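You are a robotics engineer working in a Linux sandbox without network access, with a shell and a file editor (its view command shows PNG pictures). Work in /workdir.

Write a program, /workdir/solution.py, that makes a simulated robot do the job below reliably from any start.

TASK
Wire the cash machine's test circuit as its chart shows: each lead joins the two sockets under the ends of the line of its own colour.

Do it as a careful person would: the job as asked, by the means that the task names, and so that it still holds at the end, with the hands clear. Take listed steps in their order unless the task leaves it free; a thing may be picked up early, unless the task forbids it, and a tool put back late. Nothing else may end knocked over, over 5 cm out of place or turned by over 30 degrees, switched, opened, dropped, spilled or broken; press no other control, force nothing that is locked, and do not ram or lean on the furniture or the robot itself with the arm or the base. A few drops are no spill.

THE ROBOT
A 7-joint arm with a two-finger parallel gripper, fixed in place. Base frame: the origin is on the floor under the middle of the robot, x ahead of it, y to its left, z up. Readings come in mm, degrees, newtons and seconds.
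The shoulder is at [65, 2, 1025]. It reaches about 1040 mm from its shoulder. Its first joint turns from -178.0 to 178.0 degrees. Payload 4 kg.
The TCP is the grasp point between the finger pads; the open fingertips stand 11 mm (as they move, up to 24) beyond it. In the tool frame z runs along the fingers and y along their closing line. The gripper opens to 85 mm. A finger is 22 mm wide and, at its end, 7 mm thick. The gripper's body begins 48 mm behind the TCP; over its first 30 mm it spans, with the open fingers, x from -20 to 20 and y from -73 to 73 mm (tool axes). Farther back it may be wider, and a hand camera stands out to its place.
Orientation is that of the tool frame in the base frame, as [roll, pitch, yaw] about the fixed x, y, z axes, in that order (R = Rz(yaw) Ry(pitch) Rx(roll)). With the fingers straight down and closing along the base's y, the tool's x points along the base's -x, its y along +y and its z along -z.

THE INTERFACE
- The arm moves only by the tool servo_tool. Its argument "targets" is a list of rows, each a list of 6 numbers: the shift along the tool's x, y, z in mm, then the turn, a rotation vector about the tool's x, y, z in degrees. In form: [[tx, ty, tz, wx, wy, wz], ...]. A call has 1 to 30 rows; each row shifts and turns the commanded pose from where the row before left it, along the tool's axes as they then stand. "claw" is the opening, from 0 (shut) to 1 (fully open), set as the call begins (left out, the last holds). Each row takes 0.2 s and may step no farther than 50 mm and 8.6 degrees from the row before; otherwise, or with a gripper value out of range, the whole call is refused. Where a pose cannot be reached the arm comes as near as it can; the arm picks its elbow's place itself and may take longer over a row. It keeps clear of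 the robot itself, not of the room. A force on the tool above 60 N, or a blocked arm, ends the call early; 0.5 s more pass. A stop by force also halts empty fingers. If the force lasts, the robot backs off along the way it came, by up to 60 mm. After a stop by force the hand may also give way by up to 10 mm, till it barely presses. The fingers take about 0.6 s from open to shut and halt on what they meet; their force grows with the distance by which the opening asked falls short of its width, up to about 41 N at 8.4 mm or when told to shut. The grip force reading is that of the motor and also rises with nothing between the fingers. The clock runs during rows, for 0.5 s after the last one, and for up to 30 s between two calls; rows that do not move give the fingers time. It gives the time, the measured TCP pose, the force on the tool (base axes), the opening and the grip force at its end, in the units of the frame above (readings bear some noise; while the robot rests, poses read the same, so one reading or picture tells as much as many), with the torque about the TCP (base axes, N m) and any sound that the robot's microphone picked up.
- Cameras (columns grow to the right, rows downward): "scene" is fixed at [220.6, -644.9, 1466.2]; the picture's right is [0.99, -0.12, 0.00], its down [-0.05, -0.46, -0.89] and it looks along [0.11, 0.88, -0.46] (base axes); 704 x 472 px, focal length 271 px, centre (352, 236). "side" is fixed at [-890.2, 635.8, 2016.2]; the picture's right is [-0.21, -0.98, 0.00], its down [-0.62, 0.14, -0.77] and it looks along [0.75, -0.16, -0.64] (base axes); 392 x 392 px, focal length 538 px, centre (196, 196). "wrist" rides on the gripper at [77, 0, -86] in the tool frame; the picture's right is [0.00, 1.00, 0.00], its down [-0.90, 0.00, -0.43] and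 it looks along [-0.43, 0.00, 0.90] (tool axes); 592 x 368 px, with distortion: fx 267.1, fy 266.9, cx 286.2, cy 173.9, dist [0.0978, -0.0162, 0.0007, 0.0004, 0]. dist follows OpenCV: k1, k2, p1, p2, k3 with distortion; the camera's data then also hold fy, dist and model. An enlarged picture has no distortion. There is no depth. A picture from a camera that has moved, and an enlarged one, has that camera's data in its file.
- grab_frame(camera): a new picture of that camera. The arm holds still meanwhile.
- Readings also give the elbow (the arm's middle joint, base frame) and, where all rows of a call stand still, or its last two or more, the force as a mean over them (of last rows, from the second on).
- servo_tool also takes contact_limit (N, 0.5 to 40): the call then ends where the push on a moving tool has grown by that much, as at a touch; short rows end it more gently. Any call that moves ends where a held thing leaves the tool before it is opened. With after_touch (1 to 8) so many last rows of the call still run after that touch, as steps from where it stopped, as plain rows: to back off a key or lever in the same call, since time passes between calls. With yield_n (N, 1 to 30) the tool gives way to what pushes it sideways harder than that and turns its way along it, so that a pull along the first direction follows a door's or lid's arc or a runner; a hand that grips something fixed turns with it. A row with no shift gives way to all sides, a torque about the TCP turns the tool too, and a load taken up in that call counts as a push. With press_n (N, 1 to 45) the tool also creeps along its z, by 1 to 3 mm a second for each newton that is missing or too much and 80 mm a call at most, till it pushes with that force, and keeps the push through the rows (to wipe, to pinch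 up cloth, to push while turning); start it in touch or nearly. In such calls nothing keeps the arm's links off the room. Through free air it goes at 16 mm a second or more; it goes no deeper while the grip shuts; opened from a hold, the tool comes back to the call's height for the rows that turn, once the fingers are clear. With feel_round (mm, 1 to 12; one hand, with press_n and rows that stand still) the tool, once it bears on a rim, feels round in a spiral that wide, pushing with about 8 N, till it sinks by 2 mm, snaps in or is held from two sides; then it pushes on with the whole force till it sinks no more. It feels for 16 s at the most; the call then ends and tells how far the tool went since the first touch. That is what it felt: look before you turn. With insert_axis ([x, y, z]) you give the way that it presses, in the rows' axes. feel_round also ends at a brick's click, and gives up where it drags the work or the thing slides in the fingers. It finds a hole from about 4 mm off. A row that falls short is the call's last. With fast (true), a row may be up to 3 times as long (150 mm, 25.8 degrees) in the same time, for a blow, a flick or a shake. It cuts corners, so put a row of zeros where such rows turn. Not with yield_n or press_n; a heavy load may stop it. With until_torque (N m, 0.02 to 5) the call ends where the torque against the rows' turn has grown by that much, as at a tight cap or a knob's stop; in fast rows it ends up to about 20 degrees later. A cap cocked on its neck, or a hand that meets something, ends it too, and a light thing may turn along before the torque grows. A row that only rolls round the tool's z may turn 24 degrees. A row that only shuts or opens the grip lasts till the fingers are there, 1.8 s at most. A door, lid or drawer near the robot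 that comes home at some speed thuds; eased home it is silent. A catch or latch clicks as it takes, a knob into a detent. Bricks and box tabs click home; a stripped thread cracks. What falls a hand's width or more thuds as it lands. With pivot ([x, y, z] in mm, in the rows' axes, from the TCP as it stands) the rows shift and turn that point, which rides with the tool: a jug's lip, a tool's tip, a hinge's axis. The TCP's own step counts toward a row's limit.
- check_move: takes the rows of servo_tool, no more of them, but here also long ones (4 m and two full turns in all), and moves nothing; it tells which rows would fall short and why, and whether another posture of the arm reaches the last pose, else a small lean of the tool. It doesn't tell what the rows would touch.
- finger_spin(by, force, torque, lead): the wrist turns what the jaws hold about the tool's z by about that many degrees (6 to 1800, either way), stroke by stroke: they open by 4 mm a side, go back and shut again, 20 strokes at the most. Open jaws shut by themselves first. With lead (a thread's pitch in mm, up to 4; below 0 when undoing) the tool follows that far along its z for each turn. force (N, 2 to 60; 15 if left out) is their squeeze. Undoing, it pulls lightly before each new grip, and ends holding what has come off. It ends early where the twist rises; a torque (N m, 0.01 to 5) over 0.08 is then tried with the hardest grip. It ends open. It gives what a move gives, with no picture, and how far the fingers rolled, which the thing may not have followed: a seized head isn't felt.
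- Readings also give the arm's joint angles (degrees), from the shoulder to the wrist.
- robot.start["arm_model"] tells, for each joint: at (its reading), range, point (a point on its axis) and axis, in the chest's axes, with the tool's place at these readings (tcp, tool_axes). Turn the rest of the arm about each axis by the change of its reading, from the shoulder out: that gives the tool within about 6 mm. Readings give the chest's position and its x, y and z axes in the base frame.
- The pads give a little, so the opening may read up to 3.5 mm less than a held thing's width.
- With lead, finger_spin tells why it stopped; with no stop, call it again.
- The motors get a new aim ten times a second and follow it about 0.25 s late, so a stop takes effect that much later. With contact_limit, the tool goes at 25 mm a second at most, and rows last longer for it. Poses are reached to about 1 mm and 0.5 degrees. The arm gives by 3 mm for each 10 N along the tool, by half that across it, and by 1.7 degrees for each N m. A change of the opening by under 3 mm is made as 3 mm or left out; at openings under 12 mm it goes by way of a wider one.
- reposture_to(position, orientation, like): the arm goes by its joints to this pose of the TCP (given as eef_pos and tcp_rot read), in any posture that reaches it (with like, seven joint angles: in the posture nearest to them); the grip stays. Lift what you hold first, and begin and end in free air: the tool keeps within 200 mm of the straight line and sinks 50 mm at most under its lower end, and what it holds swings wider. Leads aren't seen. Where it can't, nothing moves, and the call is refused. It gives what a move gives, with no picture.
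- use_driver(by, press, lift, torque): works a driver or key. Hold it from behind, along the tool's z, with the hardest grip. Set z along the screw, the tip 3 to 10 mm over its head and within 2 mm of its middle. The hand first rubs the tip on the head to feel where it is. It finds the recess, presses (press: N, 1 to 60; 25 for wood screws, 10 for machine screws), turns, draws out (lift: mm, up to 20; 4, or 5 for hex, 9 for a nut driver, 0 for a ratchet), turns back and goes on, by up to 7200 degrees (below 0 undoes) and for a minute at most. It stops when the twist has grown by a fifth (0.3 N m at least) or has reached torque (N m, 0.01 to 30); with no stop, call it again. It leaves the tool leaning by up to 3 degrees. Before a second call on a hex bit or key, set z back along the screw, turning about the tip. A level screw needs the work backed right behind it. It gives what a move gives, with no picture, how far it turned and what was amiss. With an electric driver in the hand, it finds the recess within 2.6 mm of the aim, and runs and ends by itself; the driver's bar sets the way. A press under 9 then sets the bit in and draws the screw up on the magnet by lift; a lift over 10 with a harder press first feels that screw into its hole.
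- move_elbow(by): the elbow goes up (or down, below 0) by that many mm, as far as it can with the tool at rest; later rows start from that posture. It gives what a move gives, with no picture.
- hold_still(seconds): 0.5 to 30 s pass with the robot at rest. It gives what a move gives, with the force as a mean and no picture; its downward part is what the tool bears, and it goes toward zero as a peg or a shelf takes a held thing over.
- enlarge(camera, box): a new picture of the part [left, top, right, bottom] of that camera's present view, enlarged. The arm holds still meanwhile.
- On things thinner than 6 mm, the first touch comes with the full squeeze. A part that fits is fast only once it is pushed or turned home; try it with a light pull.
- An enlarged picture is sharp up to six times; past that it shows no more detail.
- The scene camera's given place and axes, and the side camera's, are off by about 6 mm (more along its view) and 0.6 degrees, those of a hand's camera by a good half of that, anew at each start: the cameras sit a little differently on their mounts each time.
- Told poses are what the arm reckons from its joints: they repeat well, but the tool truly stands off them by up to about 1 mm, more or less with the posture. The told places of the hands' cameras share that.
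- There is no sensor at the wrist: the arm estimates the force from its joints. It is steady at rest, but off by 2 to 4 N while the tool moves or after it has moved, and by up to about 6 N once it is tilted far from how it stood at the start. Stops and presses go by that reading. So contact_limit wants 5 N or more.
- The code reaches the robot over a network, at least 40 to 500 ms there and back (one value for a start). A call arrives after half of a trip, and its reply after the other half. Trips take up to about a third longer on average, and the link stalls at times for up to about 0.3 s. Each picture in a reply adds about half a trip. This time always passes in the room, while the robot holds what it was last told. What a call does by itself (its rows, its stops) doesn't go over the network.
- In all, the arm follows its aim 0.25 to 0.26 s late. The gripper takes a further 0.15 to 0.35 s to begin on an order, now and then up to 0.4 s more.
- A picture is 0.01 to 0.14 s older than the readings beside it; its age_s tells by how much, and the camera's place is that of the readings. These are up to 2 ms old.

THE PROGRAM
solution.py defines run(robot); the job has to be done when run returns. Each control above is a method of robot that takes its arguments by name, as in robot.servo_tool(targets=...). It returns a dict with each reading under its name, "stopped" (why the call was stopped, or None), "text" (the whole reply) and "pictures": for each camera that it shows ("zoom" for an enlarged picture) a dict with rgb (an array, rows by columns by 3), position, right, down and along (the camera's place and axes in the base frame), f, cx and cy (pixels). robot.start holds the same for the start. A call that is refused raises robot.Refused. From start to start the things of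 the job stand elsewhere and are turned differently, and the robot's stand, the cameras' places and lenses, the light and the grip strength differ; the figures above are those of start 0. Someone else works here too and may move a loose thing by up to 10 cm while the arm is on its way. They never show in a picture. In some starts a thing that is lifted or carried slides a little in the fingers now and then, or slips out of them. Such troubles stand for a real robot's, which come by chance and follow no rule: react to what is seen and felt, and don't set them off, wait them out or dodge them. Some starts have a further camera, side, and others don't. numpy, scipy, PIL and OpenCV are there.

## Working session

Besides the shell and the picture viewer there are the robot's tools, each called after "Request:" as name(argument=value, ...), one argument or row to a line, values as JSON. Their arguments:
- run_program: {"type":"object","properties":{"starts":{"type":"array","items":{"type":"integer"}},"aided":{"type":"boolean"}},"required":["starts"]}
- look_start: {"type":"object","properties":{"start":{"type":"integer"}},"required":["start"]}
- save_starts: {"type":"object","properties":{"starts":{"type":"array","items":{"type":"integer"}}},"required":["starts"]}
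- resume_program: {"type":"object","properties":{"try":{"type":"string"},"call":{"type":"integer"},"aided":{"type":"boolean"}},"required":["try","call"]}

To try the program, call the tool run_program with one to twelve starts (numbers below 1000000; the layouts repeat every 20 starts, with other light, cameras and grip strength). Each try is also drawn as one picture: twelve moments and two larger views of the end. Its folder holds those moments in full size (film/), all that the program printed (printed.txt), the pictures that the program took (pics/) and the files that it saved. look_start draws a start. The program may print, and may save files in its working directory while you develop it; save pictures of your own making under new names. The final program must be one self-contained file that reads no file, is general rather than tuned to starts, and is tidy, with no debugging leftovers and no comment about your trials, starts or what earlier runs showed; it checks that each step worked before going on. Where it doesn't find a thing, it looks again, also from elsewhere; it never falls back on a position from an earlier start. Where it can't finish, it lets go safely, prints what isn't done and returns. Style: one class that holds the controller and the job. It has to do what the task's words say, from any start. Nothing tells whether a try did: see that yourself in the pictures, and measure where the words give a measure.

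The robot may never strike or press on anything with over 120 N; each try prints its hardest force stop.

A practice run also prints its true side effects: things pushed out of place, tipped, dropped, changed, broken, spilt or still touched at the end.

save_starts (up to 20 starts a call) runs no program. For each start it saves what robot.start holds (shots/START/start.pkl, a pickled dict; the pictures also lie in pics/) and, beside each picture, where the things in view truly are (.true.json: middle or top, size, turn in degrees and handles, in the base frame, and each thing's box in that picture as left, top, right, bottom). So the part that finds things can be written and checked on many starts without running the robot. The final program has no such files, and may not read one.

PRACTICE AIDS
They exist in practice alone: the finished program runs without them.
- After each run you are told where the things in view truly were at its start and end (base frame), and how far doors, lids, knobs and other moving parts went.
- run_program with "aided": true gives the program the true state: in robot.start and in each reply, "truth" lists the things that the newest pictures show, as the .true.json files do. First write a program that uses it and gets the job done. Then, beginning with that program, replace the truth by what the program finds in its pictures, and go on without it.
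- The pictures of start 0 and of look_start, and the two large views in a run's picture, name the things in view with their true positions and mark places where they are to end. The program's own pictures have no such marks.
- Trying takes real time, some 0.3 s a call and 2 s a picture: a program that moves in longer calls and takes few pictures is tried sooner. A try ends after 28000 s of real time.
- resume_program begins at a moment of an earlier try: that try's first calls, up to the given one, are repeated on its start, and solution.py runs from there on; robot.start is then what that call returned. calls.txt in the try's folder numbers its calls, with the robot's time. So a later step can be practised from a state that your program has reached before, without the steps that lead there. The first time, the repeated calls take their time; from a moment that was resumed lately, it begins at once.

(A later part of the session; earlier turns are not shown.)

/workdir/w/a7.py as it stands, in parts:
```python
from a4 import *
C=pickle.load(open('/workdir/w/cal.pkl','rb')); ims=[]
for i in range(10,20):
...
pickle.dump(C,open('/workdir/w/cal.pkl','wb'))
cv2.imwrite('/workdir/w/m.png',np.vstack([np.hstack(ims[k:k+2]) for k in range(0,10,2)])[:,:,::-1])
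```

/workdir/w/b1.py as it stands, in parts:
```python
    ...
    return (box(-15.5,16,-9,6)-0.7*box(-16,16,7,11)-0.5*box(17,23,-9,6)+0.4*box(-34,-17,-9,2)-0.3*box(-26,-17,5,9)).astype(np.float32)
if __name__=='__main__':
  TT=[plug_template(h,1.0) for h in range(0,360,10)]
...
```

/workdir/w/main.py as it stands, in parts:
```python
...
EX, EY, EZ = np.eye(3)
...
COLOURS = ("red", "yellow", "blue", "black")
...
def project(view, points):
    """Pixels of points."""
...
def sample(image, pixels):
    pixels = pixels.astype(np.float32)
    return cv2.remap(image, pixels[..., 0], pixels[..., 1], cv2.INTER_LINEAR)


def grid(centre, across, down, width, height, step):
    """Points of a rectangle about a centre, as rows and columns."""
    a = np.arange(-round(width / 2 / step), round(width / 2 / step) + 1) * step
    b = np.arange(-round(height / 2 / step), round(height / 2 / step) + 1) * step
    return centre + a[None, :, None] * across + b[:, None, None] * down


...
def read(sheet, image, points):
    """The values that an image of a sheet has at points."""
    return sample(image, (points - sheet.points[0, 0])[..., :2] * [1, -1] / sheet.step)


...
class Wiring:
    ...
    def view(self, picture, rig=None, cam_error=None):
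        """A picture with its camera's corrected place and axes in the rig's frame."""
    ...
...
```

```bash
        axes = Rotation.from_rotvec(error[3:], degrees=True).as_matrix() @ axes
        turn = turn_z(rig[3])
        lens = np.array([[picture["f"], 0, picture["cx"] - 0.5],
                         [0, picture.get("fy", picture["f"]), picture["cy"] - 0.5], [0, 0, 1.0]])
        return {"at": (at - rig[:3]) @ turn, "axes": axes @ turn, "lens": lens, "rgb": picture["rgb"],
                "dist": np.array(picture.get("dist", np.zeros(5)), float)}

    def hand_view(self):
        """The hand camera as it stands now, without a new picture."""
        first = self.robot.start["pictures"]["wrist"]
        start_axes = Rotation.from_euler("xyz", self.robot.start["tcp_rot"], degrees=True).as_matrix()
        place, axes = self.base_pose()
        turn = axes @ start_axes.T
        moved = {key: turn @ first[key] for key in ("right", "down", "along")}
        moved["position"] = place + turn @ (first["position"] - np.array(self.robot.start["eef_pos"]))
        return self.view({**first, **moved})

    def photo(self, points):
        """A picture from the hand camera, enlarged as far as still holds the points."""
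        hand = self.hand_view()
        pixels = project(hand, points).reshape(-1, 2)
        size = np.array(hand["rgb"].shape[1::-1])
        low, high = np.clip(pixels.min(0), 0, size), np.clip(pixels.max(0), 0, size)
        half = size / 2 * np.clip(((high - low) / size).max(), 1 / 6, 0.98)
        middle = np.clip((low + high) / 2, half, size - half)
        box = [int(round(v)) for v in (*(middle - half), *(middle + half))]
        return self.robot.enlarge(camera="wrist", box=box)["pictures"]["zoom"]

    def sheet(self, centre, width, depth, step, blanked=()):
        """Photograph a level rectangle; the hand, the panel and the plugs in the blanked sockets count as bare."""
        points = grid(centre, EX, -EY, width, depth, step)
        place, axes = self.to_rig(*self.base_pose())
        local = (points - place) @ axes - CAMERA
        fingertip = FINGER_REACH - 13 * (self.reading["gripper_width"] / 85) ** 2
        seen = -local[..., 0] / local[..., 2] < (CAMERA[0] - 13) / (fingertip - CAMERA[2])
        view = self.view(self.photo(points[seen][::7]))
        shown = np.ones(view["rgb"].shape[:2], np.float32)
        boxes = [corners((x0, y0, 0), (x1, y1, top)) for x0, x1, y0, y1, top in FIXTURES[:3] if centre[2] < SOCKET_Z]
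        boxes += [corners(SOCKETS[k] - [8, 30, 8], SOCKETS[k] + [8, 0, 8]) for k in blanked]
        for box in boxes:
            cv2.fillConvexPoly(shown, cv2.convexHull(project(view, box).round().astype(np.int32)), 0)
        pixels = project(view, points)
        seen &= sample(shown, pixels) > 0.99
        patch = np.where(seen[..., None], sample(view["rgb"], pixels), 0)
        if self.wood is None:
            self.wood = np.median(patch[seen], axis=0) + 3
        seen = cv2.erode(seen.astype(np.uint8), np.ones((int(2 / step) | 1,) * 2))
        return Sheet(points, step, {c: image * seen for c, image in colour_maps(patch, self.wood, step).items()})

    # ---- moving

    def servo(self, rows, **options):
        """One servo call; False where the arm was stopped or fell short."""
        self.reading = self.robot.servo_tool(targets=rows, **options)
        if self.reading["stopped"] or "out of reach" in self.reading["text"]:
            self.aim = self.base_pose()
            return False
        return True

    def go(self, *stops, step=35.0, opening=None, **options):
        """Move through stops, each a place and a heading; False where the arm was stopped or fell short."""
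        place, axes = self.to_rig(*self.aim)
        self.heading += wrap(np.degrees(np.arctan2(-axes[1, 1], -axes[0, 1])) - self.heading)
        states = [np.array([*place, self.heading])]
        for place, heading in stops:
            goal = np.array([*place, heading], float)
            change = goal - states[-1]
            count = int(max(np.linalg.norm(change[:3]) / step, abs(change[3]) / 7)) + 1
            states += list(np.linspace(states[-1], goal, count + 1)[1:])
        if opening is not None:
            options["claw"] = opening / 85
        rows = []
        for number, state in enumerate(states[1:], 2):
            place, axes = self.to_base(state[:3], tool_axes(state[3]))
            spin = Rotation.from_matrix(self.aim[1].T @ axes).as_rotvec(degrees=True)
            parts = int(np.linalg.norm(spin) / 8) + 1
            rows += [[float(v) / parts for v in (*(self.aim[1].T @ (place - self.aim[0])), *spin)]] * parts
            self.aim, self.heading = (place, axes), state[3]
            if len(rows) >= 24 or number == len(states):
                if not self.servo(rows, **options):
                    return False
                rows = []
        return True

    def settle(self, place, heading, within):
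        """Bring the tool, in free air, to within so many mm of a place."""
        for _ in range(4):
            if np.linalg.norm(self.place() - place) < within:
                return True
            self.aim = self.base_pose()
            self.go((place, heading))
        return np.linalg.norm(self.place() - place) < 2 * within

    def fly(self, place, heading, opening):
        """Move the empty hand to a place: over the top of everything, unless the way lies before the panel."""
        here = self.place()
        low_way = max(here[1], place[1]) < -10 and abs(self.heading) + abs(heading) < 10
        height = max(here[2], place[2], 100 if low_way else 205)
        for _ in range(2):
            if self.go((at_height(self.place(), height), self.heading), (at_height(place, height), heading),
                       (place, heading), opening=opening):
                return self.settle(place, heading, 3.0)
            self.go((at_height(self.place(), SURVEY_Z), self.heading))
            self.raise_elbow()
        return False

    def set_fingers(self, opening):
        self.servo([[0.0] * 6], claw=opening / 85)
        self.servo([[0.0] * 6] * 2)

    def raise_elbow(self):
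        self.reading = self.robot.move_elbow(by=200)

    def wrist_angle(self, place, heading):
        """About what the last joint would read at a place and heading."""
        bearings = [np.degrees(np.arctan2(p[1], p[0] - SHOULDER_X))
                    for p in (self.base_pose()[0], self.to_base(place, np.eye(3))[0])]
        return self.reading["joint angles"][6] + heading - self.heading + bearings[0] - bearings[1]

    def hand_heading(self, place, heading):
        """The heading nearest to the given one that the wrist can take at a place, or None if that is far off."""
        for turned in sorted((wrap(heading) + turns for turns in (-360, 0, 360)), key=abs):
            angle = self.wrist_angle(place, turned)
            excess = angle - np.clip(angle, -170, 170)
            if abs(excess) < 10 and abs(turned) < 215:
                return turned - excess
        return None

    def reposture(self):
        """Take the posture with the wrist turned over, in which the last joint is at mid range for plugging."""
        bearing = self.rig[3] + 90
        _, axes = self.to_base(np.zeros(3), tool_axes(0))
        angles = Rotation.from_matrix(axes).as_euler("xyz", degrees=True).tolist()
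        for height in (360, 300, 420):
            for reach in (380, 400, 350, 420, 440):
                place = turn_z(bearing) @ [reach, 0, 0] + [SHOULDER_X, 0, self.rig[2] + height]
                try:
                    self.reading = self.robot.reposture_to(position=place.tolist(), orientation=angles,
                                                           like=[bearing + 45, 25, 55, 95, 150, -60, 30])
                except self.robot.Refused:
                    continue
                self.aim, self.heading = self.base_pose(), 0.0
                if not self.reading["stopped"]:
                    self.raise_elbow()
                    return True
        return False

    # ---- finding the rig and reading its chart

    def button_places(self, pictures):
        """Places in reach, best first, where pictures show something like the panel's green button."""
        found = []
        for picture in pictures:
            view = self.view(picture, np.zeros(4), np.zeros(6))
            red, green, blue = cv2.split(cv2.GaussianBlur(view["rgb"].astype(np.float32), (0, 0), 0.7))
            mask = (green > 1.12 * red) & (green > 1.6 * blue) & (green > 45)
            count, _, _, middles = cv2.connectedComponentsWithStats(mask.astype(np.uint8))
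            if count > 1:
                found += [p for p in cast(view, middles[1:], BENCH_Z + BUTTON[2]) if 400 < np.hypot(*p[:2]) < 900]
        return sorted(found, key=lambda p: -sum(np.linalg.norm(p - q) < 50 for q in found))

    def socket_row(self, picture):
        """The rig's frame from a row of eight evenly spaced white rings, or None."""
        view = self.view(picture)
        red, _, blue = cv2.split(cv2.GaussianBlur(view["rgb"].astype(np.float32), (0, 0), 1.0))
        paleness = (blue + 5) / (red + 5)
        ring = 16 * view["lens"][0, 0] / np.linalg.norm(view["at"])
        wood = cv2.medianBlur(np.clip(paleness * 160, 0, 255).astype(np.uint8), int(ring * 1.5) * 2 + 1) / 160
        mask = (paleness > 1.3 * wood) & (red > 0.6 * cv2.blur(red, (int(2 * ring),) * 2))
        _, _, stats, middles = cv2.connectedComponentsWithStats(mask.astype(np.uint8))
        fits = (stats[:, 4] > 0.1 * ring ** 2) & (stats[:, 2:4].max(1) < 1.7 * ring)
        if fits.sum() < 8:
            return None
        points = cast(view, middles[fits], SOCKET_Z)
        best, row = 4.0, None
        for a in points:
            for b in points[(points[:, 0] > a[0] + 150) & (abs(np.linalg.norm(points - a, axis=1) / PITCH - 7) < 2)]:
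                misses = np.linalg.norm(np.linspace(a, b, 8)[:, None] - points, axis=2).min(1)
                if np.sort(misses)[-2] < best:
                    best, row = np.sort(misses)[-2], np.array([a, b])
        if row is None:
            return None
        a, b = view["at"] + (row - view["at"]) * 7 * PITCH / np.linalg.norm(row[1] - row[0])
        origin, _ = self.to_base((a + b) / 2 - SOCKET_Z * EZ, np.eye(3))
        return np.array([*origin, self.rig[3] + np.degrees(np.arctan2(b[1] - a[1], b[0] - a[0]))])

    def find_rig(self):
        """Look for the socket row at each likely place of the button, then all round the robot."""
        places = self.button_places(self.robot.start["pictures"].values())[:3]
        places += [turn_z(bearing) @ [550, 0, 0] + SHOULDER_X * EX for bearing in (0, 25, 50, 75, -25, -50, -75)]
        for place in places:
            self.rig = np.array([0, 0, BENCH_Z, np.degrees(np.arctan2(place[1], place[0] - SHOULDER_X)) - 90])
            self.rig[:2] = (place - turn_z(self.rig[3]) @ BUTTON)[:2]
            if not self.reposture():
                continue
            for spot, half_width in (([0, -60, 260], 240), ([0, -110, 300], 400), ([0, -20, 300], 400)):
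                self.go((spot, 0), opening=85)
                rig = self.socket_row(self.photo(corners((-half_width, -90, 0), (half_width, 90, SOCKET_Z))))
                if rig is not None:
                    self.rig = rig
                    return
        raise Stuck("the panel with the sockets wasn't found")

    def fit_cameras(self, pictures, board_z, reach):
        """Fit the rig's frame and the hand camera's error to the rings in pictures; gives the mean miss."""
        sights = []
        for number, picture in enumerate(pictures):
            view = self.view(picture)
            for socket in SOCKETS:
                if (abs(project(view, socket) * 2 / view["rgb"].shape[1::-1] - 1) < 0.95).all():
                    middle, score = find_ring(view, socket, reach)
                    if score > 0.72:
                        sights.append((number, socket, project(view, middle)))
        if len(sights) < 2 * len(pictures):
            return np.inf

        def misses(x):
            views = [self.view(picture, x[:4], x[4:]) for picture in pictures]
            rings = [(project(views[n], socket) - pixel) * np.linalg.norm(views[n]["at"] - socket)
                     / views[n]["lens"][0, 0] for n, socket, pixel in sights]
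            return np.r_[x[4:7] * 0.05, x[7:] * 0.8, 0 if board_z is None else (x[2] - board_z) * 3, np.ravel(rings)]

        fit = least_squares(misses, np.r_[self.rig, self.cam_error], loss="soft_l1", f_scale=0.7)
        self.rig, self.cam_error = fit.x[:4], fit.x[4:]
        return abs(fit.fun[7:]).mean()

    def touch_board(self):
        """The board's height in the base frame, felt with the shut fingertips at a bare place."""
        bare = self.bare_distance(self.board)
        spots = grid(np.array([0, -85, 0.0]), EX, EY, 300, 70, 10).reshape(-1, 1, 3)
        spot = spots[(np.minimum(read(self.board, bare, spots), 35) - 0.02 * abs(spots[..., 0])).argmax(), 0]
        self.fly(at_height(spot, FINGER_REACH + 18), 0, opening=0)
        felt = not self.go((at_height(spot, FINGER_REACH - 16), 0), step=2, contact_limit=6)
        level = self.reading["eef_pos"][2] - FINGER_REACH
        self.go((at_height(spot, CARRY_Z), 0))
        if not felt:
            raise Stuck("the board wasn't felt where it was seen")
        return level

    def calibrate(self):
        """Measure the rig and the hand camera by the sockets, seen from far and near, and by a touch."""
        pictures = []

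        def look(views):
            for x, y, z, heading, sockets in views:
                self.fly(np.array([x, y, z], float), heading, opening=85)
                pictures.append(self.photo([SOCKETS[k] + [a, 0, a] for k in sockets for a in (-20, 20)]))

        look([(x, -60, 220, 0, range(8)) for x in (0, -240, 240)] + [(0, -60, 120, 0, range(8))])
        self.fit_cameras(pictures, None, 10)
        self.survey()
        board_z = self.touch_board()
        self.fit_cameras(pictures, board_z, 10)
        look([(-130, -65, 100, -50, range(4)), (-144, -30, 65, 0, (0, 1)), (0, -30, 65, 0, (3, 4)),
              (144, -30, 65, 0, (6, 7)), (130, -65, 100, 50, range(4, 8))])
        self.fit_cameras(pictures, board_z, 10)
        if self.fit_cameras(pictures, board_z, 4) > 0.8:
            raise Stuck("the sockets couldn't be measured")

    def read_chart(self):
        """The colours of the line ends over the sockets: two of each."""
        for spot in ([0, -20, SURVEY_Z], [0, -5, 215], [40, -10, 270], [-40, -10, 270]):
            self.fly(np.array(spot, float), 0, opening=85)
            points = grid(CHART_DOTS.mean(0), EX, -EZ, 390, 44, 0.5)
            view = self.view(self.photo(points[::8, ::8]))
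            maps = colour_maps(sample(view["rgb"], project(view, points)), self.wood, 0.5)
            row, columns = len(points) // 2, np.round((CHART_DOTS[:, 0] - points[0, 0, 0]) / 0.5).astype(int)
            dots = [{c: maps[c][row - 6:row + 7, k - 6:k + 7].mean() for c in COLOURS} for k in columns]
            self.chart = [max(dot, key=dot.get) for dot in dots]
            if all(max(dot.values()) > 0.5 for dot in dots) and all(self.chart.count(c) == 2 for c in COLOURS):
                return
        raise Stuck("the chart couldn't be read")

    # ---- finding the plugs

    def open_sockets(self, colour):
        return [k for k, wanted in enumerate(self.chart) if wanted == colour and k not in self.seated]

    def survey(self):
        """Photograph the whole board; gives the loose plugs of each unfinished lead."""
        points = grid(np.array([0, -60, PLUG_RADIUS]), EX, -EY, 920, 260, 1.0)
        self.board = Sheet(points, 1.0, {c: np.zeros(points.shape[:2], np.float32) for c in COLOURS})
        found = []
        for x in (0, -270, 270) if self.wood is None else sorted((-270, 0, 270), reverse=self.place()[0] > 0):
            self.fly(np.array([x, -70, SURVEY_Z]), 0, opening=85)
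            if self.reading["joint angles"][2] > 60:
                self.raise_elbow()
            part = self.sheet(np.array([x, -60, PLUG_RADIUS]), 380, 260, 1.0, self.seated)
            own = np.clip(np.round(points[0, :, 0] / 270), -1, 1) * 270 == x
            for colour in COLOURS:
                self.board.maps[colour][:, own] = read(part, part.maps[colour], points[:, own])
                if self.open_sockets(colour):
                    found += match_plugs(part, colour, np.arange(0, 360, 10), 3)
        plugs = {colour: [] for colour in COLOURS}
        for plug in sorted(found, key=lambda p: -p.score):
            same = plugs[plug.colour]
            if (plug.score > 0.7 and len(same) < len(self.open_sockets(plug.colour))
                    and all(np.linalg.norm(plug.at - other.at) > 14 for other in same)):
                same.append(plug._replace(at=plug.at + ground(plug.at) * EZ))
        return plugs

    def look_down(self, point, heading):
        """A fine sheet of the surroundings of a point, from over it with the fingers ready; None if out of reach."""
        if not self.fly(point + HOVER_ABOVE * EZ, heading, opening=NARROW):
            return None
        return self.sheet(point, 90, 90, 0.5, self.seated if point[2] < SOCKET_Z else ())

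    @staticmethod
    def bare_distance(sheet):
        """An image of the distance to the nearest lead."""
        bare = np.maximum.reduce(list(sheet.maps.values())) < 0.6
        return cv2.distanceTransform(bare.astype(np.uint8), cv2.DIST_L2, 5) * sheet.step

    def grippable(self, sheet, plug):
        point = grip_point(plug)
        return (self.hand_heading(point, plug.heading) is not None and clearance(point, plug.heading) > 3
                and clutter(sheet, point, plug.heading, PLUG_RADIUS + 3) < 0.06)

    def choose(self, plugs):
        """The plug to take next and its socket."""
        options = []
        for colour, own in plugs.items():
            sockets = self.open_sockets(colour)
            if len(own) == 2:
                right = ahead(own[0].heading - 90) + ahead(own[1].heading - 90)
                own = sorted(own, key=lambda plug: plug.at @ right)
            span = [SOCKETS[k, 0] for k, wanted in enumerate(self.chart) if wanted == colour]
            buried = sum(span[0] - 30 < other.at[0] < span[1] + 30
                         for c in COLOURS if c != colour for other in plugs[c])
            for plug, socket in zip(own, sockets):
                way = abs(plug.at[0] - SOCKETS[socket, 0])
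                cost = (2 * buried + 3 * (not self.grippable(self.board, plug)) - way / 300
                        + 10 * len(sockets) + 4 * self.setbacks[colour] + 5 * (len(own) < len(sockets)))
                options.append((cost, plug, socket))
        return min(options, key=lambda option: option[0])[1:] if options else (None, None)

    def open_place(self, plug, cable=()):
        """Where, near to its place, a plug would lie free on the board: as a place and a heading."""
        maps = {colour: image.copy() for colour, image in self.board.maps.items()}
        for point in [plug.at + s * ahead(plug.heading) for s in (-15, 0, 12)] + [point for point, _ in cable]:
            maps[plug.colour][np.linalg.norm((self.board.points - point)[..., :2], axis=2) < 13] = 0
        bare = self.bare_distance(self.board._replace(maps=maps))
        spots = grid(np.array([0, -95, PLUG_RADIUS]), EX, EY, 760, 50, 10).reshape(-1, 1, 3)
        options = []
        for heading in {plug.heading * share for share in (1.0, 0.75, 0.5)}:
            room = read(self.board, bare, spots + np.arange(-24, 25, 8)[:, None] * ahead(heading)).min(1)
            way = np.linalg.norm(spots[:, 0] - plug.at, axis=1)
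            cost = way + 0.3 * abs(heading - plug.heading) + abs(heading) * (abs(heading) > 95) - 8 * np.minimum(room, 30)
            for k, wanted in enumerate(self.chart):
                if wanted == plug.colour and k in self.seated:
                    cost += 3 * np.maximum(np.linalg.norm(spots[:, 0] - SOCKETS[k], axis=1) - 220, 0)
            options.append((cost.min(), spots[cost.argmin(), 0], heading))
        return min(options, key=lambda option: option[0])[1:]

    # ---- handling

    def pinch(self, point, heading, z):
        """Lower the open fingers round a point until the tool is at height z, and shut them; gives the opening."""
        self.go((at_height(point, z + 18), heading), step=25)
        self.settle(at_height(point, z + 18), heading, 1.3)
        self.go((at_height(point, z), heading), step=3, contact_limit=6)
        if self.place()[2] > z + 2.5:
            return None
        self.set_fingers(0)
        return self.reading["gripper_width"]

    def let_go(self):
        """Open the fingers where they are and lift them clear."""
        self.set_fingers(NARROW)
        self.go((self.place() + 20 * EZ, self.heading), step=10)
        self.go((at_height(self.place(), 110), self.heading))

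    def set_down(self, point, heading):
        """Carry what is held to a point, lower it to the board and let go."""
        here = self.place()
        self.go((at_height(point, here[2]), heading), step=15)
        self.go((at_height(point, FINGER_REACH + 1.5), heading), step=4, contact_limit=6)
        self.let_go()

    def free(self, plug):
        """Take a plug that can't be gripped by its cable, and lay it in the open."""
        cable, options = trace_cable(self.board, plug), []
        for number, (point, along) in enumerate(cable):
            for heading in (wrap(along), wrap(along + 180)):
                if number > 0 and abs(self.wrist_angle(point, heading)) < 165 and clearance(point, heading) > 5:
                    cost = number + 100 * clutter(self.board, point, heading, 5) + abs(heading) / 60
                    options.append((cost + 3 * self.setbacks[plug.colour] * np.random.rand(), number, heading))
        for _, number, heading in sorted(options)[:3]:
            point = at_height(cable[number][0], ground(cable[number][0]) + 2)
            sheet = self.look_down(point, heading)
            if sheet is None:
                continue
            image = cv2.GaussianBlur(sheet.maps[plug.colour], (0, 0), 3)
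            lines = [(point + aside * ahead(heading - 90), heading + turn)
                     for aside in np.arange(-9, 9.1, 0.5) for turn in (-15, -8, 0, 8, 15)]
            support = [read(sheet, image, strip(middle, turned, 20, 0)).mean() for middle, turned in lines]
            if max(support) < 0.4:
                return False
            point = lines[np.argmax(support)][0]
            width = self.pinch(point, heading, ground(point) + FINGER_REACH + 0.3)
            if width is None or not 1 < width < 6:
                self.let_go()
                return False
            at, turned = self.open_place(plug, cable[:number + 6])
            goal = at + turn_z(turned - plug.heading) @ (point - plug.at)
            goal[:2] = np.clip(goal[:2], BOARD_LOW + 10, [BOARD_HIGH[0] - 10, -55])
            turned = heading + turned - plug.heading
            angle = self.wrist_angle(goal, turned)
            self.go((at_height(point, FINGER_REACH + 28), heading), step=10)
            self.go((at_height([point[0], min(point[1], -55)], FINGER_REACH + 28), heading), step=15)
            self.set_down(goal, turned - angle + np.clip(angle, -168, 168))
            return True
        return False

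    def in_hand(self, colour, below):
        """How far ahead of the tool the held plug's middle is, if its axis is so far below; None if it isn't seen."""
        place, axes = self.to_rig(*self.base_pose())
        step = 0.25
        points = grid(place + (below - PLUG_RADIUS) * axes[:, 2] - 14 * axes[:, 0], axes[:, 1], -axes[:, 0], 8, 36, step)
        view = self.view(self.photo(np.r_[points[::8, 0], [place + below * axes[:, 2] + 30 * axes[:, 0]]]))
        patch = sample(view["rgb"], project(view, points))
        if colour == "black":
            red = np.log((patch[..., 0] + 3.0) / self.wood[0])
            image = ramp(-red, -np.percentile(red, 80) + 0.35, -np.percentile(red, 80) + 0.7)
        else:
            image = colour_maps(patch, self.wood, step)[colour]
        profile = image.mean(1)
        edge = np.convolve(profile, np.r_[-np.ones(16), np.ones(16)] / 16, "valid")
        if edge.max() < 0.4:
            return None
        return 14 - 18 + (edge.argmax() + 15.5) * step - HALF_BODY

    def push_home(self, socket, forward, below):
        """Push the held plug, which sits so far ahead of the tool and below it, into a socket."""
        touch = SOCKETS[socket] + [0, -(forward + HALF_BODY + PIN), below]
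        for limit in (22, 26, 32):
            depth = self.place()[1] - touch[1]
            line = touch if depth < 3 else self.place() - depth * EY
            self.go((line + max(depth, -3) * EY, 0), (line + (PIN + limit * 0.6) * EY, 0), step=3, contact_limit=limit)
            depth, snapped = self.place()[1] - touch[1], "snap" in str(self.reading.get("heard"))
            if snapped or depth > PIN - 1:
                self.go((self.place(), 0))
                return True
            if depth < 3:
                self.go((touch - 3 * EY, 0))
                self.settle(touch - 3 * EY, 0, 1.5)
                self.servo([[0.0] * 6] * 5, press_n=22, feel_round=5, insert_axis=[-1, 0, 0])
                self.aim = self.base_pose()
                if self.place()[1] - touch[1] < 3:
                    return False
        return False

    def plug_in(self, plug, socket):
        """Grip a lying plug, carry it before its socket and push it home."""
        point = grip_point(plug)
        heading = self.hand_heading(point, plug.heading)
        width = self.pinch(point, heading, plug.at[2] + GRIP_ABOVE)
        if width is None or abs(width - 2 * PLUG_RADIUS) > 1.5:
            self.let_go()
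            return False
        below = self.place()[2] - plug.at[2]
        self.go((at_height(point, CARRY_Z), heading), step=15)
        taken = self.in_hand(plug.colour, below)
        before = SOCKETS[socket] + [0, -(GRIP_BACK + HALF_BODY + PIN + 12), below]
        self.go(([point[0], min(point[1], LANE_Y), CARRY_Z], heading), ([before[0], LANE_Y, CARRY_Z], 0),
                (at_height(before, CARRY_Z), 0), (before, 0), step=20)
        forward = self.in_hand(plug.colour, below)
        if self.reading["gripper_width"] < 9:
            self.let_go()
            return False
        if forward is not None and abs(forward - GRIP_BACK) < 5:
            self.settle(before, 0, 1.0)
            if self.push_home(socket, forward, below):
                self.let_go()
                return True
            self.go((before, 0), step=5)
        self.go((at_height(before, CARRY_Z), 0))
        at, heading = self.open_place(plug._replace(at=at_height(before, PLUG_RADIUS), heading=0.0))
        self.set_down(at, heading)
        return False

    def check_socket(self, socket):
        """Look whether a socket holds its plug right home, pushing it further if it stands out."""
        home = SOCKETS[socket] - HALF_BODY * EY
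        self.seated.discard(socket)
        for _ in range(3):
            sheet = self.look_down(home - GRIP_BACK * EY, 0)
            if sheet is None:
                continue
            plug = match_plugs(sheet, self.chart[socket], np.arange(-6, 7, 3), 1)[0]
            if plug.score < 0.7 or abs(plug.at[0] - home[0]) > 3 or plug.at[1] < home[1] - PIN:
                return False
            if plug.at[1] > home[1] - 1.5:
                self.seated.add(socket)
                return True
            if self.pinch(grip_point(plug._replace(heading=0)), 0, SOCKET_Z + GRIP_ABOVE):
                self.push_home(socket, plug.at[1] - self.place()[1], self.place()[2] - SOCKET_Z)
            self.let_go()
        return False

    # ---- the job

    def advance(self):
        """Look at the board and do the next step: plug one end in, or lay it free."""
        plug, socket = self.choose(self.survey())
        if plug is None:
            return
        self.setbacks[plug.colour] += 1
        if self.grippable(self.board, plug):
            point = grip_point(plug)
            sheet = self.look_down(point, self.hand_heading(point, plug.heading))
            if sheet is not None:
                near = match_plugs(sheet, plug.colour, plug.heading + np.arange(-20, 21, 2), 1)[0]
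                if near.score < 0.8 or np.linalg.norm(near.at - plug.at) > 15:
                    return
                if self.grippable(sheet, near):
                    if self.plug_in(near, socket) and self.check_socket(socket):
                        self.setbacks[plug.colour] = 0
                    return
        self.free(plug)

    def wire(self):
        self.find_rig()
        self.calibrate()
        self.read_chart()
        for _ in range(40):
            if len(self.seated) < len(SOCKETS):
                self.advance()
            elif all([self.check_socket(k) for k in range(len(SOCKETS))]):
                break
        self.fly(np.array([0, -90, SURVEY_Z]), 0, opening=85)


def run(robot):
    Wiring(robot).wire()
E
cat > dev.py <<'E'


import pickle, time, traceback
_LOG=[]; _TXT=[]
def _f(v):
    if isinstance(v,Plug): return '%s%.2f(%.1f,%.1f,%.0f)h%.0f'%(v.colour,v.score,*v.at,v.heading)
    if isinstance(v,Sheet): return 'sheet'
    if isinstance(v,np.ndarray): return str(np.round(v,1).tolist())
    if isinstance(v,(float,np.floating)): return '%.1f'%v
    if isinstance(v,dict): return '{'+' '.join(_f(x) for x in v.values() if x)+'}'
    if isinstance(v,(list,tuple)): return '['+' '.join(_f(x) for x in v[:8])+']'
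    return str(v)
class _Spy:
    def __init__(s,r): s.r=r; s.start=r.start; s.Refused=r.Refused; s.n=0; s.job=None
    def __getattr__(s,name):
        def call(**k):
            s.n+=1; o=getattr(s.r,name)(**k)
            if name in('enlarge','grab_frame'): return o
            j=s.job; old=j.reading; j.reading=o
            extra=[l for l in o['text'].split('\n') if l.split(':')[0] not in ('time_s','eef_pos','tcp_rot','force','moment','gripper_width','grip_force','joint angles','elbow','chest position','chest axes')]
            _TXT.append('    #%d %s %s t%.0f p%s aim%s h%.0f F%s w%.1f j%s %s'%(s.n,name[:6],{a:b for a,b in k.items() if a in('claw','contact_limit','feel_round')} or '',o['time_s'],_f(j.place()),_f(j.to_rig(*j.aim)[0]),j.heading,_f(np.array(o['force'])@turn_z(j.rig[3])),o['gripper_width'],[round(o['joint angles'][q]) for q in(2,6)],' | '.join(extra)[:260]))
            j.reading=old
            return o
        return call
def _spy(name):
    f=getattr(Wiring,name)
    def g(s,*a,**k):
        if name in('free','plug_in','push_home','check_socket','set_down'): _TXT.append('> %s %s'%(name,_f(a)))
        r=f(s,*a,**k)
        if name=='photo':
            import sys
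            _LOG.append(dict(n=s.robot.n,who=[sys._getframe(q).f_code.co_name for q in(1,2,3,4)],pic=r,reading=s.reading,rig=s.rig,cam=s.cam_error,wood=s.wood,seated=set(s.seated),heading=s.heading))
        elif name=='sheet': _LOG[-1]['args']=[set(x) if isinstance(x,set) else x for x in a]
        else:
            _TXT.append('< #%d %s %s = %s'%(s.robot.n,name,_f(a) if name not in('choose','fit_cameras') else '',_f(r)))
            if name in('in_hand',): _LOG[-1]['args']=a; _LOG[-1]['out']=r
        return r
    setattr(Wiring,name,g)
for _n in 'photo sheet survey choose free plug_in push_home check_socket in_hand pinch open_place fit_cameras touch_board set_down'.split():
    if hasattr(Wiring,_n): _spy(_n)
_mp=match_plugs
def match_plugs(sheet,c,h,n):
    r=_mp(sheet,c,h,n)
    if n==1: _TXT.append('  match %s clutter %.2f'%(_f(r[0]),clutter(sheet,grip_point(r[0]),r[0].heading,PLUG_RADIUS+3)))
    return r
def run(robot):
    spy=_Spy(robot); j=spy.job=Wiring(spy)
    try: j.wire()
    except Exception: print(traceback.format_exc()[-700:])
    L=[t for t in _TXT if t.startswith('<')]
    print('seated',len(j.seated),''.join(c[:3]+' ' for c in j.chart),{k:'%d/%d'%(sum(t.split()[2]==k and t.endswith('True') for t in L),sum(t.split()[2]==k for t in L)) for k in('survey','free','plug_in','push_home','check_socket')},'feel',sum('feel_round' in t for t in _TXT),'cpu %.0f'%time.process_time())
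    open('log.txt','w').write('\n'.join(_TXT)+'\n'); pickle.dump((robot.start,_LOG),open('log.pkl','wb'))
E
cd .. && cat w/main.py w/dev.py > solution.py && python3 -c "import solution"
```

```text
(no output)
```

Request:
run_program(
  starts=[5],
)

```text
start 5: the program ran to its end; ended at 486 s after 301 calls; force stops 0; side effects: none; picture: runs/014_start5/film.png
truly, at the start (base frame, mm): red lead middle [499.0, 91.0, 758.0]; red plug middle [437.0, 172.0, 762.0], turned 23.0 degrees; red plug middle [482.0, 191.0, 762.0], turned 23.0 degrees; yellow lead middle [199.0, 429.0, 758.0]; yellow plug middle [254.0, 343.0, 762.0], turned 46.0 degrees; yellow plug middle [287.0, 378.0, 762.0], turned 46.0 degrees; black lead middle [153.0, 563.0, 758.0]; black plug middle [214.0, 481.0, 762.0], turned 50.0 degrees; black plug middle [245.0, 518.0, 762.0], turned 50.0 degrees; blue lead middle [612.0, 59.0, 758.0]; blue plug middle [567.0, 150.0, 762.0], turned 13.0 degrees; blue plug middle [614.0, 160.0, 762.0], turned 13.0 degrees
truly, at the end (base frame, mm): red lead middle [254.0, 351.0, 769.0]; red plug middle [287.0, 453.0, 786.0], turned -43.0 degrees; red plug middle [355.0, 386.0, 786.0], turned -40.0 degrees; yellow lead middle [307.0, 304.0, 769.0]; yellow plug middle [422.0, 318.0, 786.0], turned 137.0 degrees; yellow plug middle [321.0, 419.0, 786.0], turned 137.0 degrees; black lead middle [374.0, 236.0, 770.0]; black plug middle [490.0, 250.0, 786.0], turned 136.0 degrees; black plug middle [388.0, 351.0, 786.0], turned 135.0 degrees; blue lead middle [422.0, 183.0, 769.0]; blue plug middle [456.0, 284.0, 786.0], turned -44.0 degrees; blue plug middle [524.0, 216.0, 786.0], turned -40.0 degrees
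seated 8 red yel red bla yel blu bla blu  {'survey': '0/11', 'free': '2/2', 'plug_in': '8/8', 'push_home': '8/8', 'check_socket': '16/16'} feel 0 cpu 15
```

View /workdir/runs/014_start5/film.png

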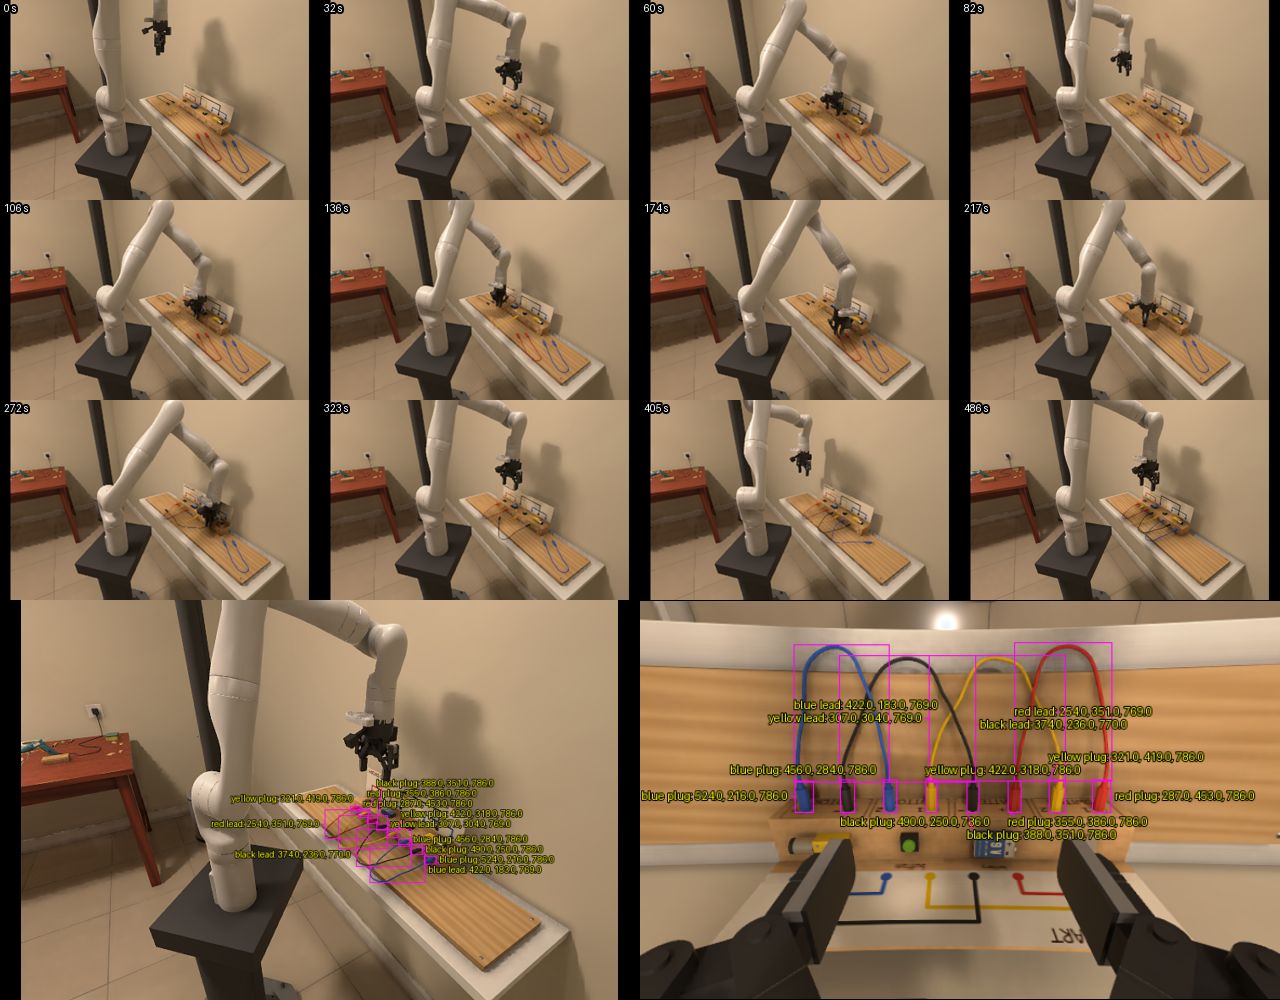

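```bash
cd /workdir && grep -v '^    #' runs/014_start5/log.txt | cut -c1-230 | head -75; grep -n -m1 -A24 '> plug_in' runs/014_start5/log.txt | cut -c1-260
```

```text
< #12 fit_cameras  = 0.0
< #18 survey [] = {}
< #21 touch_board [] = 756.2
< #21 fit_cameras  = 0.0
< #31 fit_cameras  = 0.1
< #31 fit_cameras  = 0.1
< #39 survey [] = {[red1.32(139.6,-105.0,6)h70 red1.29(157.6,-60.7,6)h70] [yellow1.29(-116.6,-64.3,6)h-90 yellow1.26(-115.7,-112.4,6)h-90] [blue1.21(272.3,10.3,6)h60 blue1.18(246.3,-30.0,6)h60] [black0.94(-242.8,-42.0,6)h-80 black
< #39 choose  = [yellow1.26(-115.7,-112.4,6)h-90 4]
  match yellow1.36(-115.8,-112.3,6)h-88 clutter 0.00
> plug_in [yellow1.36(-115.8,-112.3,6)h-88 4]
< #46 pinch [[-118.3, -112.4, 6.0] -88.0 24.3] = 12.0
< #48 in_hand [yellow 18.6] = 2.1
< #50 in_hand [yellow 18.6] = 5.1
> push_home [4 5.1 18.6]
< #53 push_home [4 5.1 18.6] = True
< #57 plug_in [yellow1.36(-115.8,-112.3,6)h-88 4] = True
> check_socket [4]
  match yellow1.34(24.0,-13.9,30)h0 clutter 0.00
< #59 check_socket [4] = True
< #65 survey [] = {[red1.32(139.7,-105.0,6)h70 red1.28(157.5,-60.4,6)h70] [yellow1.19(-101.3,-54.0,6)h30] [blue1.20(272.6,10.4,6)h60 blue1.18(246.5,-29.8,6)h60] [black0.95(-243.3,-42.1,6)h-80 black0.75(-247.2,4.6,6)h-80]}
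< #65 choose  = [yellow1.19(-101.3,-54.0,6)h30 1]
  match yellow1.37(-100.7,-53.4,6)h26 clutter 0.00
> plug_in [yellow1.37(-100.7,-53.4,6)h26 1]
< #71 pinch [[-99.6, -55.6, 6.0] 26.0 24.3] = 12.0
< #73 in_hand [yellow 18.1] = 1.6
< #75 in_hand [yellow 18.1] = 1.6
> push_home [1 1.6 18.1]
< #77 push_home [1 1.6 18.1] = True
< #81 plug_in [yellow1.37(-100.7,-53.4,6)h26 1] = True
> check_socket [1]
  match yellow1.34(-119.8,-13.9,30)h0 clutter 0.00
< #83 check_socket [1] = True
< #94 survey [] = {[red1.33(139.8,-105.0,6)h70 red1.27(157.4,-60.4,6)h70] [blue1.19(272.2,10.4,6)h60 blue1.18(246.4,-30.0,6)h60] [black0.94(-243.2,-42.1,6)h-80 black0.74(-247.4,4.3,6)h-90]}
< #94 choose  = [red1.33(139.8,-105.0,6)h70 0]
  match red1.35(139.4,-104.6,6)h68 clutter 0.00
> plug_in [red1.35(139.4,-104.6,6)h68 0]
< #101 pinch [[141.7, -105.5, 6.0] 68.0 24.3] = 12.0
< #103 in_hand [red 18.7] = 1.1
< #105 in_hand [red 18.7] = 1.1
> push_home [0 1.1 18.7]
< #108 push_home [0 1.1 18.7] = True
< #112 plug_in [red1.35(139.4,-104.6,6)h68 0] = True
> check_socket [0]
  match red1.34(-168.1,-13.4,30)h0 clutter 0.00
< #114 check_socket [0] = True
< #120 survey [] = {[red1.15(28.7,-103.2,6)h-40] [blue1.20(272.1,10.4,6)h60 blue1.18(246.3,-30.0,6)h60] [black0.93(-243.1,-42.2,6)h-80 black0.75(-247.0,4.0,6)h-80]}
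< #120 choose  = [red1.15(28.7,-103.2,6)h-40 2]
  match red1.36(29.4,-103.3,6)h-44 clutter 0.00
> plug_in [red1.36(29.4,-103.3,6)h-44 2]
< #126 pinch [[27.7, -105.1, 6.0] -44.0 24.3] = 12.0
< #128 in_hand [red 18.5] = 1.4
< #130 in_hand [red 18.5] = 1.9
> push_home [2 1.9 18.5]
< #133 push_home [2 1.9 18.5] = True
< #137 plug_in [red1.36(29.4,-103.3,6)h-44 2] = True
> check_socket [2]
  match red1.34(-71.9,-13.8,30)h0 clutter 0.01
< #139 check_socket [2] = True
< #145 survey [] = {[blue1.21(272.3,10.5,6)h60 blue1.18(246.2,-29.7,6)h60] [black0.94(-243.5,-42.3,6)h-80 black0.74(-247.2,3.9,6)h-80]}
< #145 choose  = [black0.94(-243.5,-42.3,6)h-80 6]
  match black1.30(-241.4,-42.8,6)h-84 clutter 0.00
> plug_in [black1.30(-241.4,-42.8,6)h-84 6]
< #151 pinch [[-243.9, -43.1, 6.0] -84.0 24.3] = 12.0
< #153 in_hand [black 18.6] = 2.6
< #156 in_hand [black 18.6] = 2.4
> push_home [6 2.4 18.6]
< #159 push_home [6 2.4 18.6] = True
< #163 plug_in [black1.30(-241.4,-42.8,6)h-84 6] = True
> check_socket [6]
  match black1.15(119.8,-13.7,30)h0 clutter 0.00
< #165 check_socket [6] = True
< #172 survey [] = {[blue1.20(272.4,10.5,6)h60 blue1.17(246.3,-29.6,6)h60] [black1.13(-163.7,-109.0,6)h80]}
< #172 choose  = [black1.13(-163.7,-109.0,6)h80 3]
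> free [black1.13(-163.7,-109.0,6)h80]
< #178 pinch [[-120.2, -115.8, 2.0] -96 24.3] = 1.9
33:> plug_in [yellow1.36(-115.8,-112.3,6)h-88 4]
34-    #42 servo_  t89 p[-116.8, -111.5, 42.0] aim[-118.3, -112.4, 42.3] h-88 F[-1.6, -1.6, 0.8] w19.5 j[38, -68] joints allow a turn about the tool's z of: [130.0, -270.0]
35-    #43 servo_  t90 p[-118.8, -112.2, 42.6] aim[-118.3, -112.4, 42.3] h-88 F[-1.3, -2.6, 0.7] w19.5 j[38, -68] joints allow a turn about the tool's z of: [130.0, -270.0]
36-    #44 servo_ {'contact_limit': 6} t92 p[-118.2, -112.2, 24.6] aim[-118.3, -112.4, 24.3] h-88 F[-1.3, -2.8, -0.3] w19.5 j[36, -66] joints allow a turn about the tool's z of: [130.0, -270.0]
37-    #45 servo_ {'claw': 0.0} t93 p[-118.3, -112.4, 24.6] aim[-118.3, -112.4, 24.3] h-88 F[-1.5, -2.6, -0.2] w12.0 j[36, -66] mean force: [-2.92, -0.95, -0.24] | joints allow a turn about the tool's z of: [130.0, -270.0]
38-    #46 servo_  t94 p[-118.3, -112.3, 24.6] aim[-118.3, -112.4, 24.3] h-88 F[-1.3, -2.7, -0.2] w12.0 j[36, -66] mean force: [-2.91, -0.96, -0.23] | joints allow a turn about the tool's z of: [130.0, -270.0]
39-< #46 pinch [[-118.3, -112.4, 6.0] -88.0 24.3] = 12.0
40-    #47 servo_  t96 p[-119.2, -112.3, 76.0] aim[-118.3, -112.4, 75.0] h-88 F[-0.6, -0.9, -1.3] w12.0 j[42, -71] joints allow a turn about the tool's z of: [130.0, -270.0]
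41-< #48 in_hand [yellow 18.6] = 2.1
42-    #49 servo_  t101 p[23.0, -41.7, 48.7] aim[24.0, -42.5, 48.6] h0 F[-0.2, -0.6, 2.4] w12.0 j[25, 26] joints allow a turn about the tool's z of: [240.0, -160.0]
43-< #50 in_hand [yellow 18.6] = 5.1
44-    #51 servo_  t102 p[24.1, -42.6, 49.0] aim[24.0, -42.5, 48.6] h0 F[-1.2, -1.6, 2.3] w12.0 j[26, 26] joints allow a turn about the tool's z of: [240.0, -160.0]
45-> push_home [4 5.1 18.6]
46-    #52 servo_ {'contact_limit': 22} t106 p[24.5, -17.8, 47.4] aim[24.0, -5.9, 48.6] h0 F[-0.1, -21.0, 4.5] w12.0 j[26, 24] joints allow a turn about the tool's z of: [230.0, -160.0] | heard: snap
47-    #53 servo_  t106 p[24.6, -18.2, 46.9] aim[24.5, -17.8, 47.4] h0 F[-1.3, -1.8, -0.7] w12.0 j[26, 25] joints allow a turn about the tool's z of: [230.0, -160.0]
48-< #53 push_home [4 5.1 18.6] = True
49-    #54 servo_ {'claw': 0.23529411764705882} t108 p[24.6, -18.2, 47.9] aim[24.5, -17.8, 47.4] h0 F[-1.8, -2.0, 1.7] w20.0 j[26, 25] mean force: [-2.31, -0.24, 0.8] | joints allow a turn about the tool's z of: [230.0, -160.0]
50-    #55 servo_  t109 p[24.6, -18.2, 47.9] aim[24.5, -17.8, 47.4] h0 F[-1.9, -1.9, 1.7] w20.0 j[26, 25] mean force: [-2.69, -0.09, 1.7] | joints allow a turn about the tool's z of: [230.0, -160.0]
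51-    #56 servo_  t110 p[25.0, -18.9, 68.4] aim[24.6, -18.2, 67.9] h0 F[-1.3, -1.8, 0.0] w20.0 j[27, 24] joints allow a turn about the tool's z of: [230.0, -160.0]
52-    #57 servo_  t111 p[24.8, -19.0, 111.0] aim[25.0, -18.9, 110.0] h0 F[-1.5, -1.3, -3.0] w20.0 j[29, 22] joints allow a turn about the tool's z of: [230.0, -160.0]
53-< #57 plug_in [yellow1.36(-115.8,-112.3,6)h-88 4] = True
54-> check_socket [4]
55-    #58 servo_ {'claw': 0.23529411764705882} t112 p[23.8, -17.2, 124.2] aim[24.0, -16.5, 124.0] h0 F[0.1, -0.7, -2.0] w20.0 j[29, 21] joints allow a turn about the tool's z of: [230.0, -160.0]
56-  match yellow1.34(24.0,-13.9,30)h0 clutter 0.00
57-< #59 check_socket [4] = True
```

```bash
cd /workdir/w && cat > v.py <<'E'
"""python3 v.py RUN [from to]: mosaics of the surveys;  python3 v.py RUN pics a b : raw pictures with call numbers a..b"""
import sys,pickle; sys.path.insert(0,'/workdir/w')
from main import *
np.set_printoptions(suppress=True,linewidth=200)
class R: pass
def load(run):
    start,L=pickle.load(open(f'/workdir/runs/{run}/log.pkl','rb')); r=R(); r.start=start; return Wiring(r),L
def restore(j,e):
    j.reading,j.rig,j.cam_error,j.wood,j.seated,j.heading=e['reading'],e['rig'],e['cam'],e['wood'],e['seated'],e['heading']; j.photo=lambda pts:e['pic']
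def tile(ims,n):
    h=max(a.shape[0] for a in ims); w=max(a.shape[1] for a in ims)
    ims=[np.pad(a,((0,h-a.shape[0]+3),(0,w-a.shape[1]+3),(0,0))) for a in ims]
    while len(ims)%n: ims.append(ims[0]*0)
    cv2.imwrite('/workdir/w/m.png',np.vstack([np.hstack(ims[k:k+n]) for k in range(0,len(ims),n)])[:,:,::-1])
def vis(maps): return np.clip(sum(maps[c][...,None]*np.array(k) for c,k in zip(COLOURS,[(255,0,0),(255,255,0),(0,100,255),(255,255,255)]))+30,0,255).astype(np.uint8)
def mosaics(j,L,a=0,b=9999,maps=False):
    S=[e for e in L if 'survey' in e['who'][:2]]; ims=[]
    G=grid(np.array([0,-70,6.]),EX,-EY,920,280,1.0)
    for k in range(0,len(S)-2,3):
        if not a<=S[k+2]['n']<=b: continue
        out=np.zeros(G.shape,np.uint8)
        for e in S[k:k+3]:
            restore(j,e); x=e['args'][0][0]; own=np.clip(np.round(G[0,:,0]/270),-1,1)*270==x
            if maps: sh=j.sheet(*e['args']); out[:,own]=read(sh,vis(sh.maps),G[:,own])
            else: out[:,own]=sample(e['pic']['rgb'],project(j.view(e['pic']),G[:,own]))
        cv2.putText(out,'#%d'%e['n'],(5,22),0,.7,(0,255,0),2); ims.append(out)
    return ims
if __name__=='__main__':
    j,L=load(sys.argv[1]); A=sys.argv[2:]
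    if A and A[0]=='pics':
        ims=[]
        for e in L:
            if int(A[1])<=e['n']<=int(A[2]) and 'survey' not in e['who'][:2]:
                a=cv2.resize(e['pic']['rgb'][::-1,::-1],(444,276),interpolation=cv2.INTER_AREA); cv2.putText(a,'#%d %s'%(e['n'],e['who'][0][:7]+' '+e['who'][2][:7]),(5,18),0,.55,(0,255,0),2); ims.append(a)
        tile(ims,4)
    else: tile(mosaics(j,L,*map(int,A)),2)
E
python3 v.py 014_start5; grep -v '^    #' ../runs/014_start5/log.txt | cut -c1-200 | sed -n 74,112p
```

```text
> free [black1.13(-163.7,-109.0,6)h80]
< #178 pinch [[-120.2, -115.8, 2.0] -96 24.3] = 1.9
< #178 open_place [black1.13(-163.7,-109.0,6)h80 [[[-135.1, -113.7, 6.0] 84] [[-130.1, -114.2, 6.0] 84] [[-125.1, -114.7, 6.0] 84] [[-120.1, -115.3, 6.0] 84] [[-115.2, -115.8, 6.0] 84] [[-110.2, -116.
> set_down [[-11.0, -118.1, 2.0] -136.0]
< #186 set_down [[-11.0, -118.1, 2.0] -136.0] = None
< #186 free [black1.13(-163.7,-109.0,6)h80] = True
< #193 survey [] = {[blue1.20(272.1,10.6,6)h60 blue1.18(246.2,-29.7,6)h60] [black1.08(-41.8,-91.4,6)h50]}
< #193 choose  = [black1.08(-41.8,-91.4,6)h50 3]
  match black1.23(-42.1,-90.5,6)h46 clutter 0.00
> plug_in [black1.23(-42.1,-90.5,6)h46 3]
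< #200 pinch [[-40.3, -92.2, 6.0] 46.0 24.3] = 12.0
< #202 in_hand [black 18.3] = 0.9
< #204 in_hand [black 18.3] = 0.6
> push_home [3 0.6 18.3]
< #206 push_home [3 0.6 18.3] = True
< #210 plug_in [black1.23(-42.1,-90.5,6)h46 3] = True
> check_socket [3]
  match black1.23(-24.3,-13.5,30)h0 clutter 0.00
< #213 check_socket [3] = True
< #219 survey [] = {[blue1.22(272.3,10.5,6)h60 blue1.19(246.3,-29.7,6)h60]}
< #219 choose  = [blue1.19(246.3,-29.7,6)h60 5]
  match blue1.28(246.3,-29.7,6)h58 clutter 0.00
> plug_in [blue1.28(246.3,-29.7,6)h58 5]
< #226 pinch [[248.4, -31.0, 6.0] 58.0 24.3] = 12.0
< #228 in_hand [blue 18.4] = 0.9
< #230 in_hand [blue 18.4] = 0.6
> push_home [5 0.6 18.4]
< #232 push_home [5 0.6 18.4] = True
< #236 plug_in [blue1.28(246.3,-29.7,6)h58 5] = True
> check_socket [5]
  match blue1.26(72.0,-13.6,30)h0 clutter 0.00
< #238 check_socket [5] = True
< #245 survey [] = {[blue1.13(252.1,-5.3,6)h-30]}
< #245 choose  = [blue1.13(252.1,-5.3,6)h-30 7]
> free [blue1.13(252.1,-5.3,6)h-30]
< #251 pinch [[222.0, -50.1, 2.0] -34 24.3] = 2.9
< #251 open_place [blue1.13(252.1,-5.3,6)h-30 [[[237.0, -30.0, 6.0] -38] [[233.9, -34.0, 6.0] -38] [[230.8, -37.9, 6.0] -38] [[228.0, -42.0, 6.0] -34] [[225.2, -46.2, 6.0] -34] [[222.4, -50.3, 6.0] -3
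> set_down [[220.0, -119.8, 2.0] -34.0]
< #259 set_down [[220.0, -119.8, 2.0] -34.0] = NoneTraceback (most recent call last):
  File "/workdir/w/v.py", line 36, in <module>
    else: tile(mosaics(j,L,*map(int,A)),2)
          ~~~~^^^^^^^^^^^^^^^^^^^^^^^^^^^^
  File "/workdir/w/v.py", line 11, in tile
    h=max(a.shape[0] for a in ims); w=max(a.shape[1] for a in ims)
ValueError: max() iterable argument is empty
```

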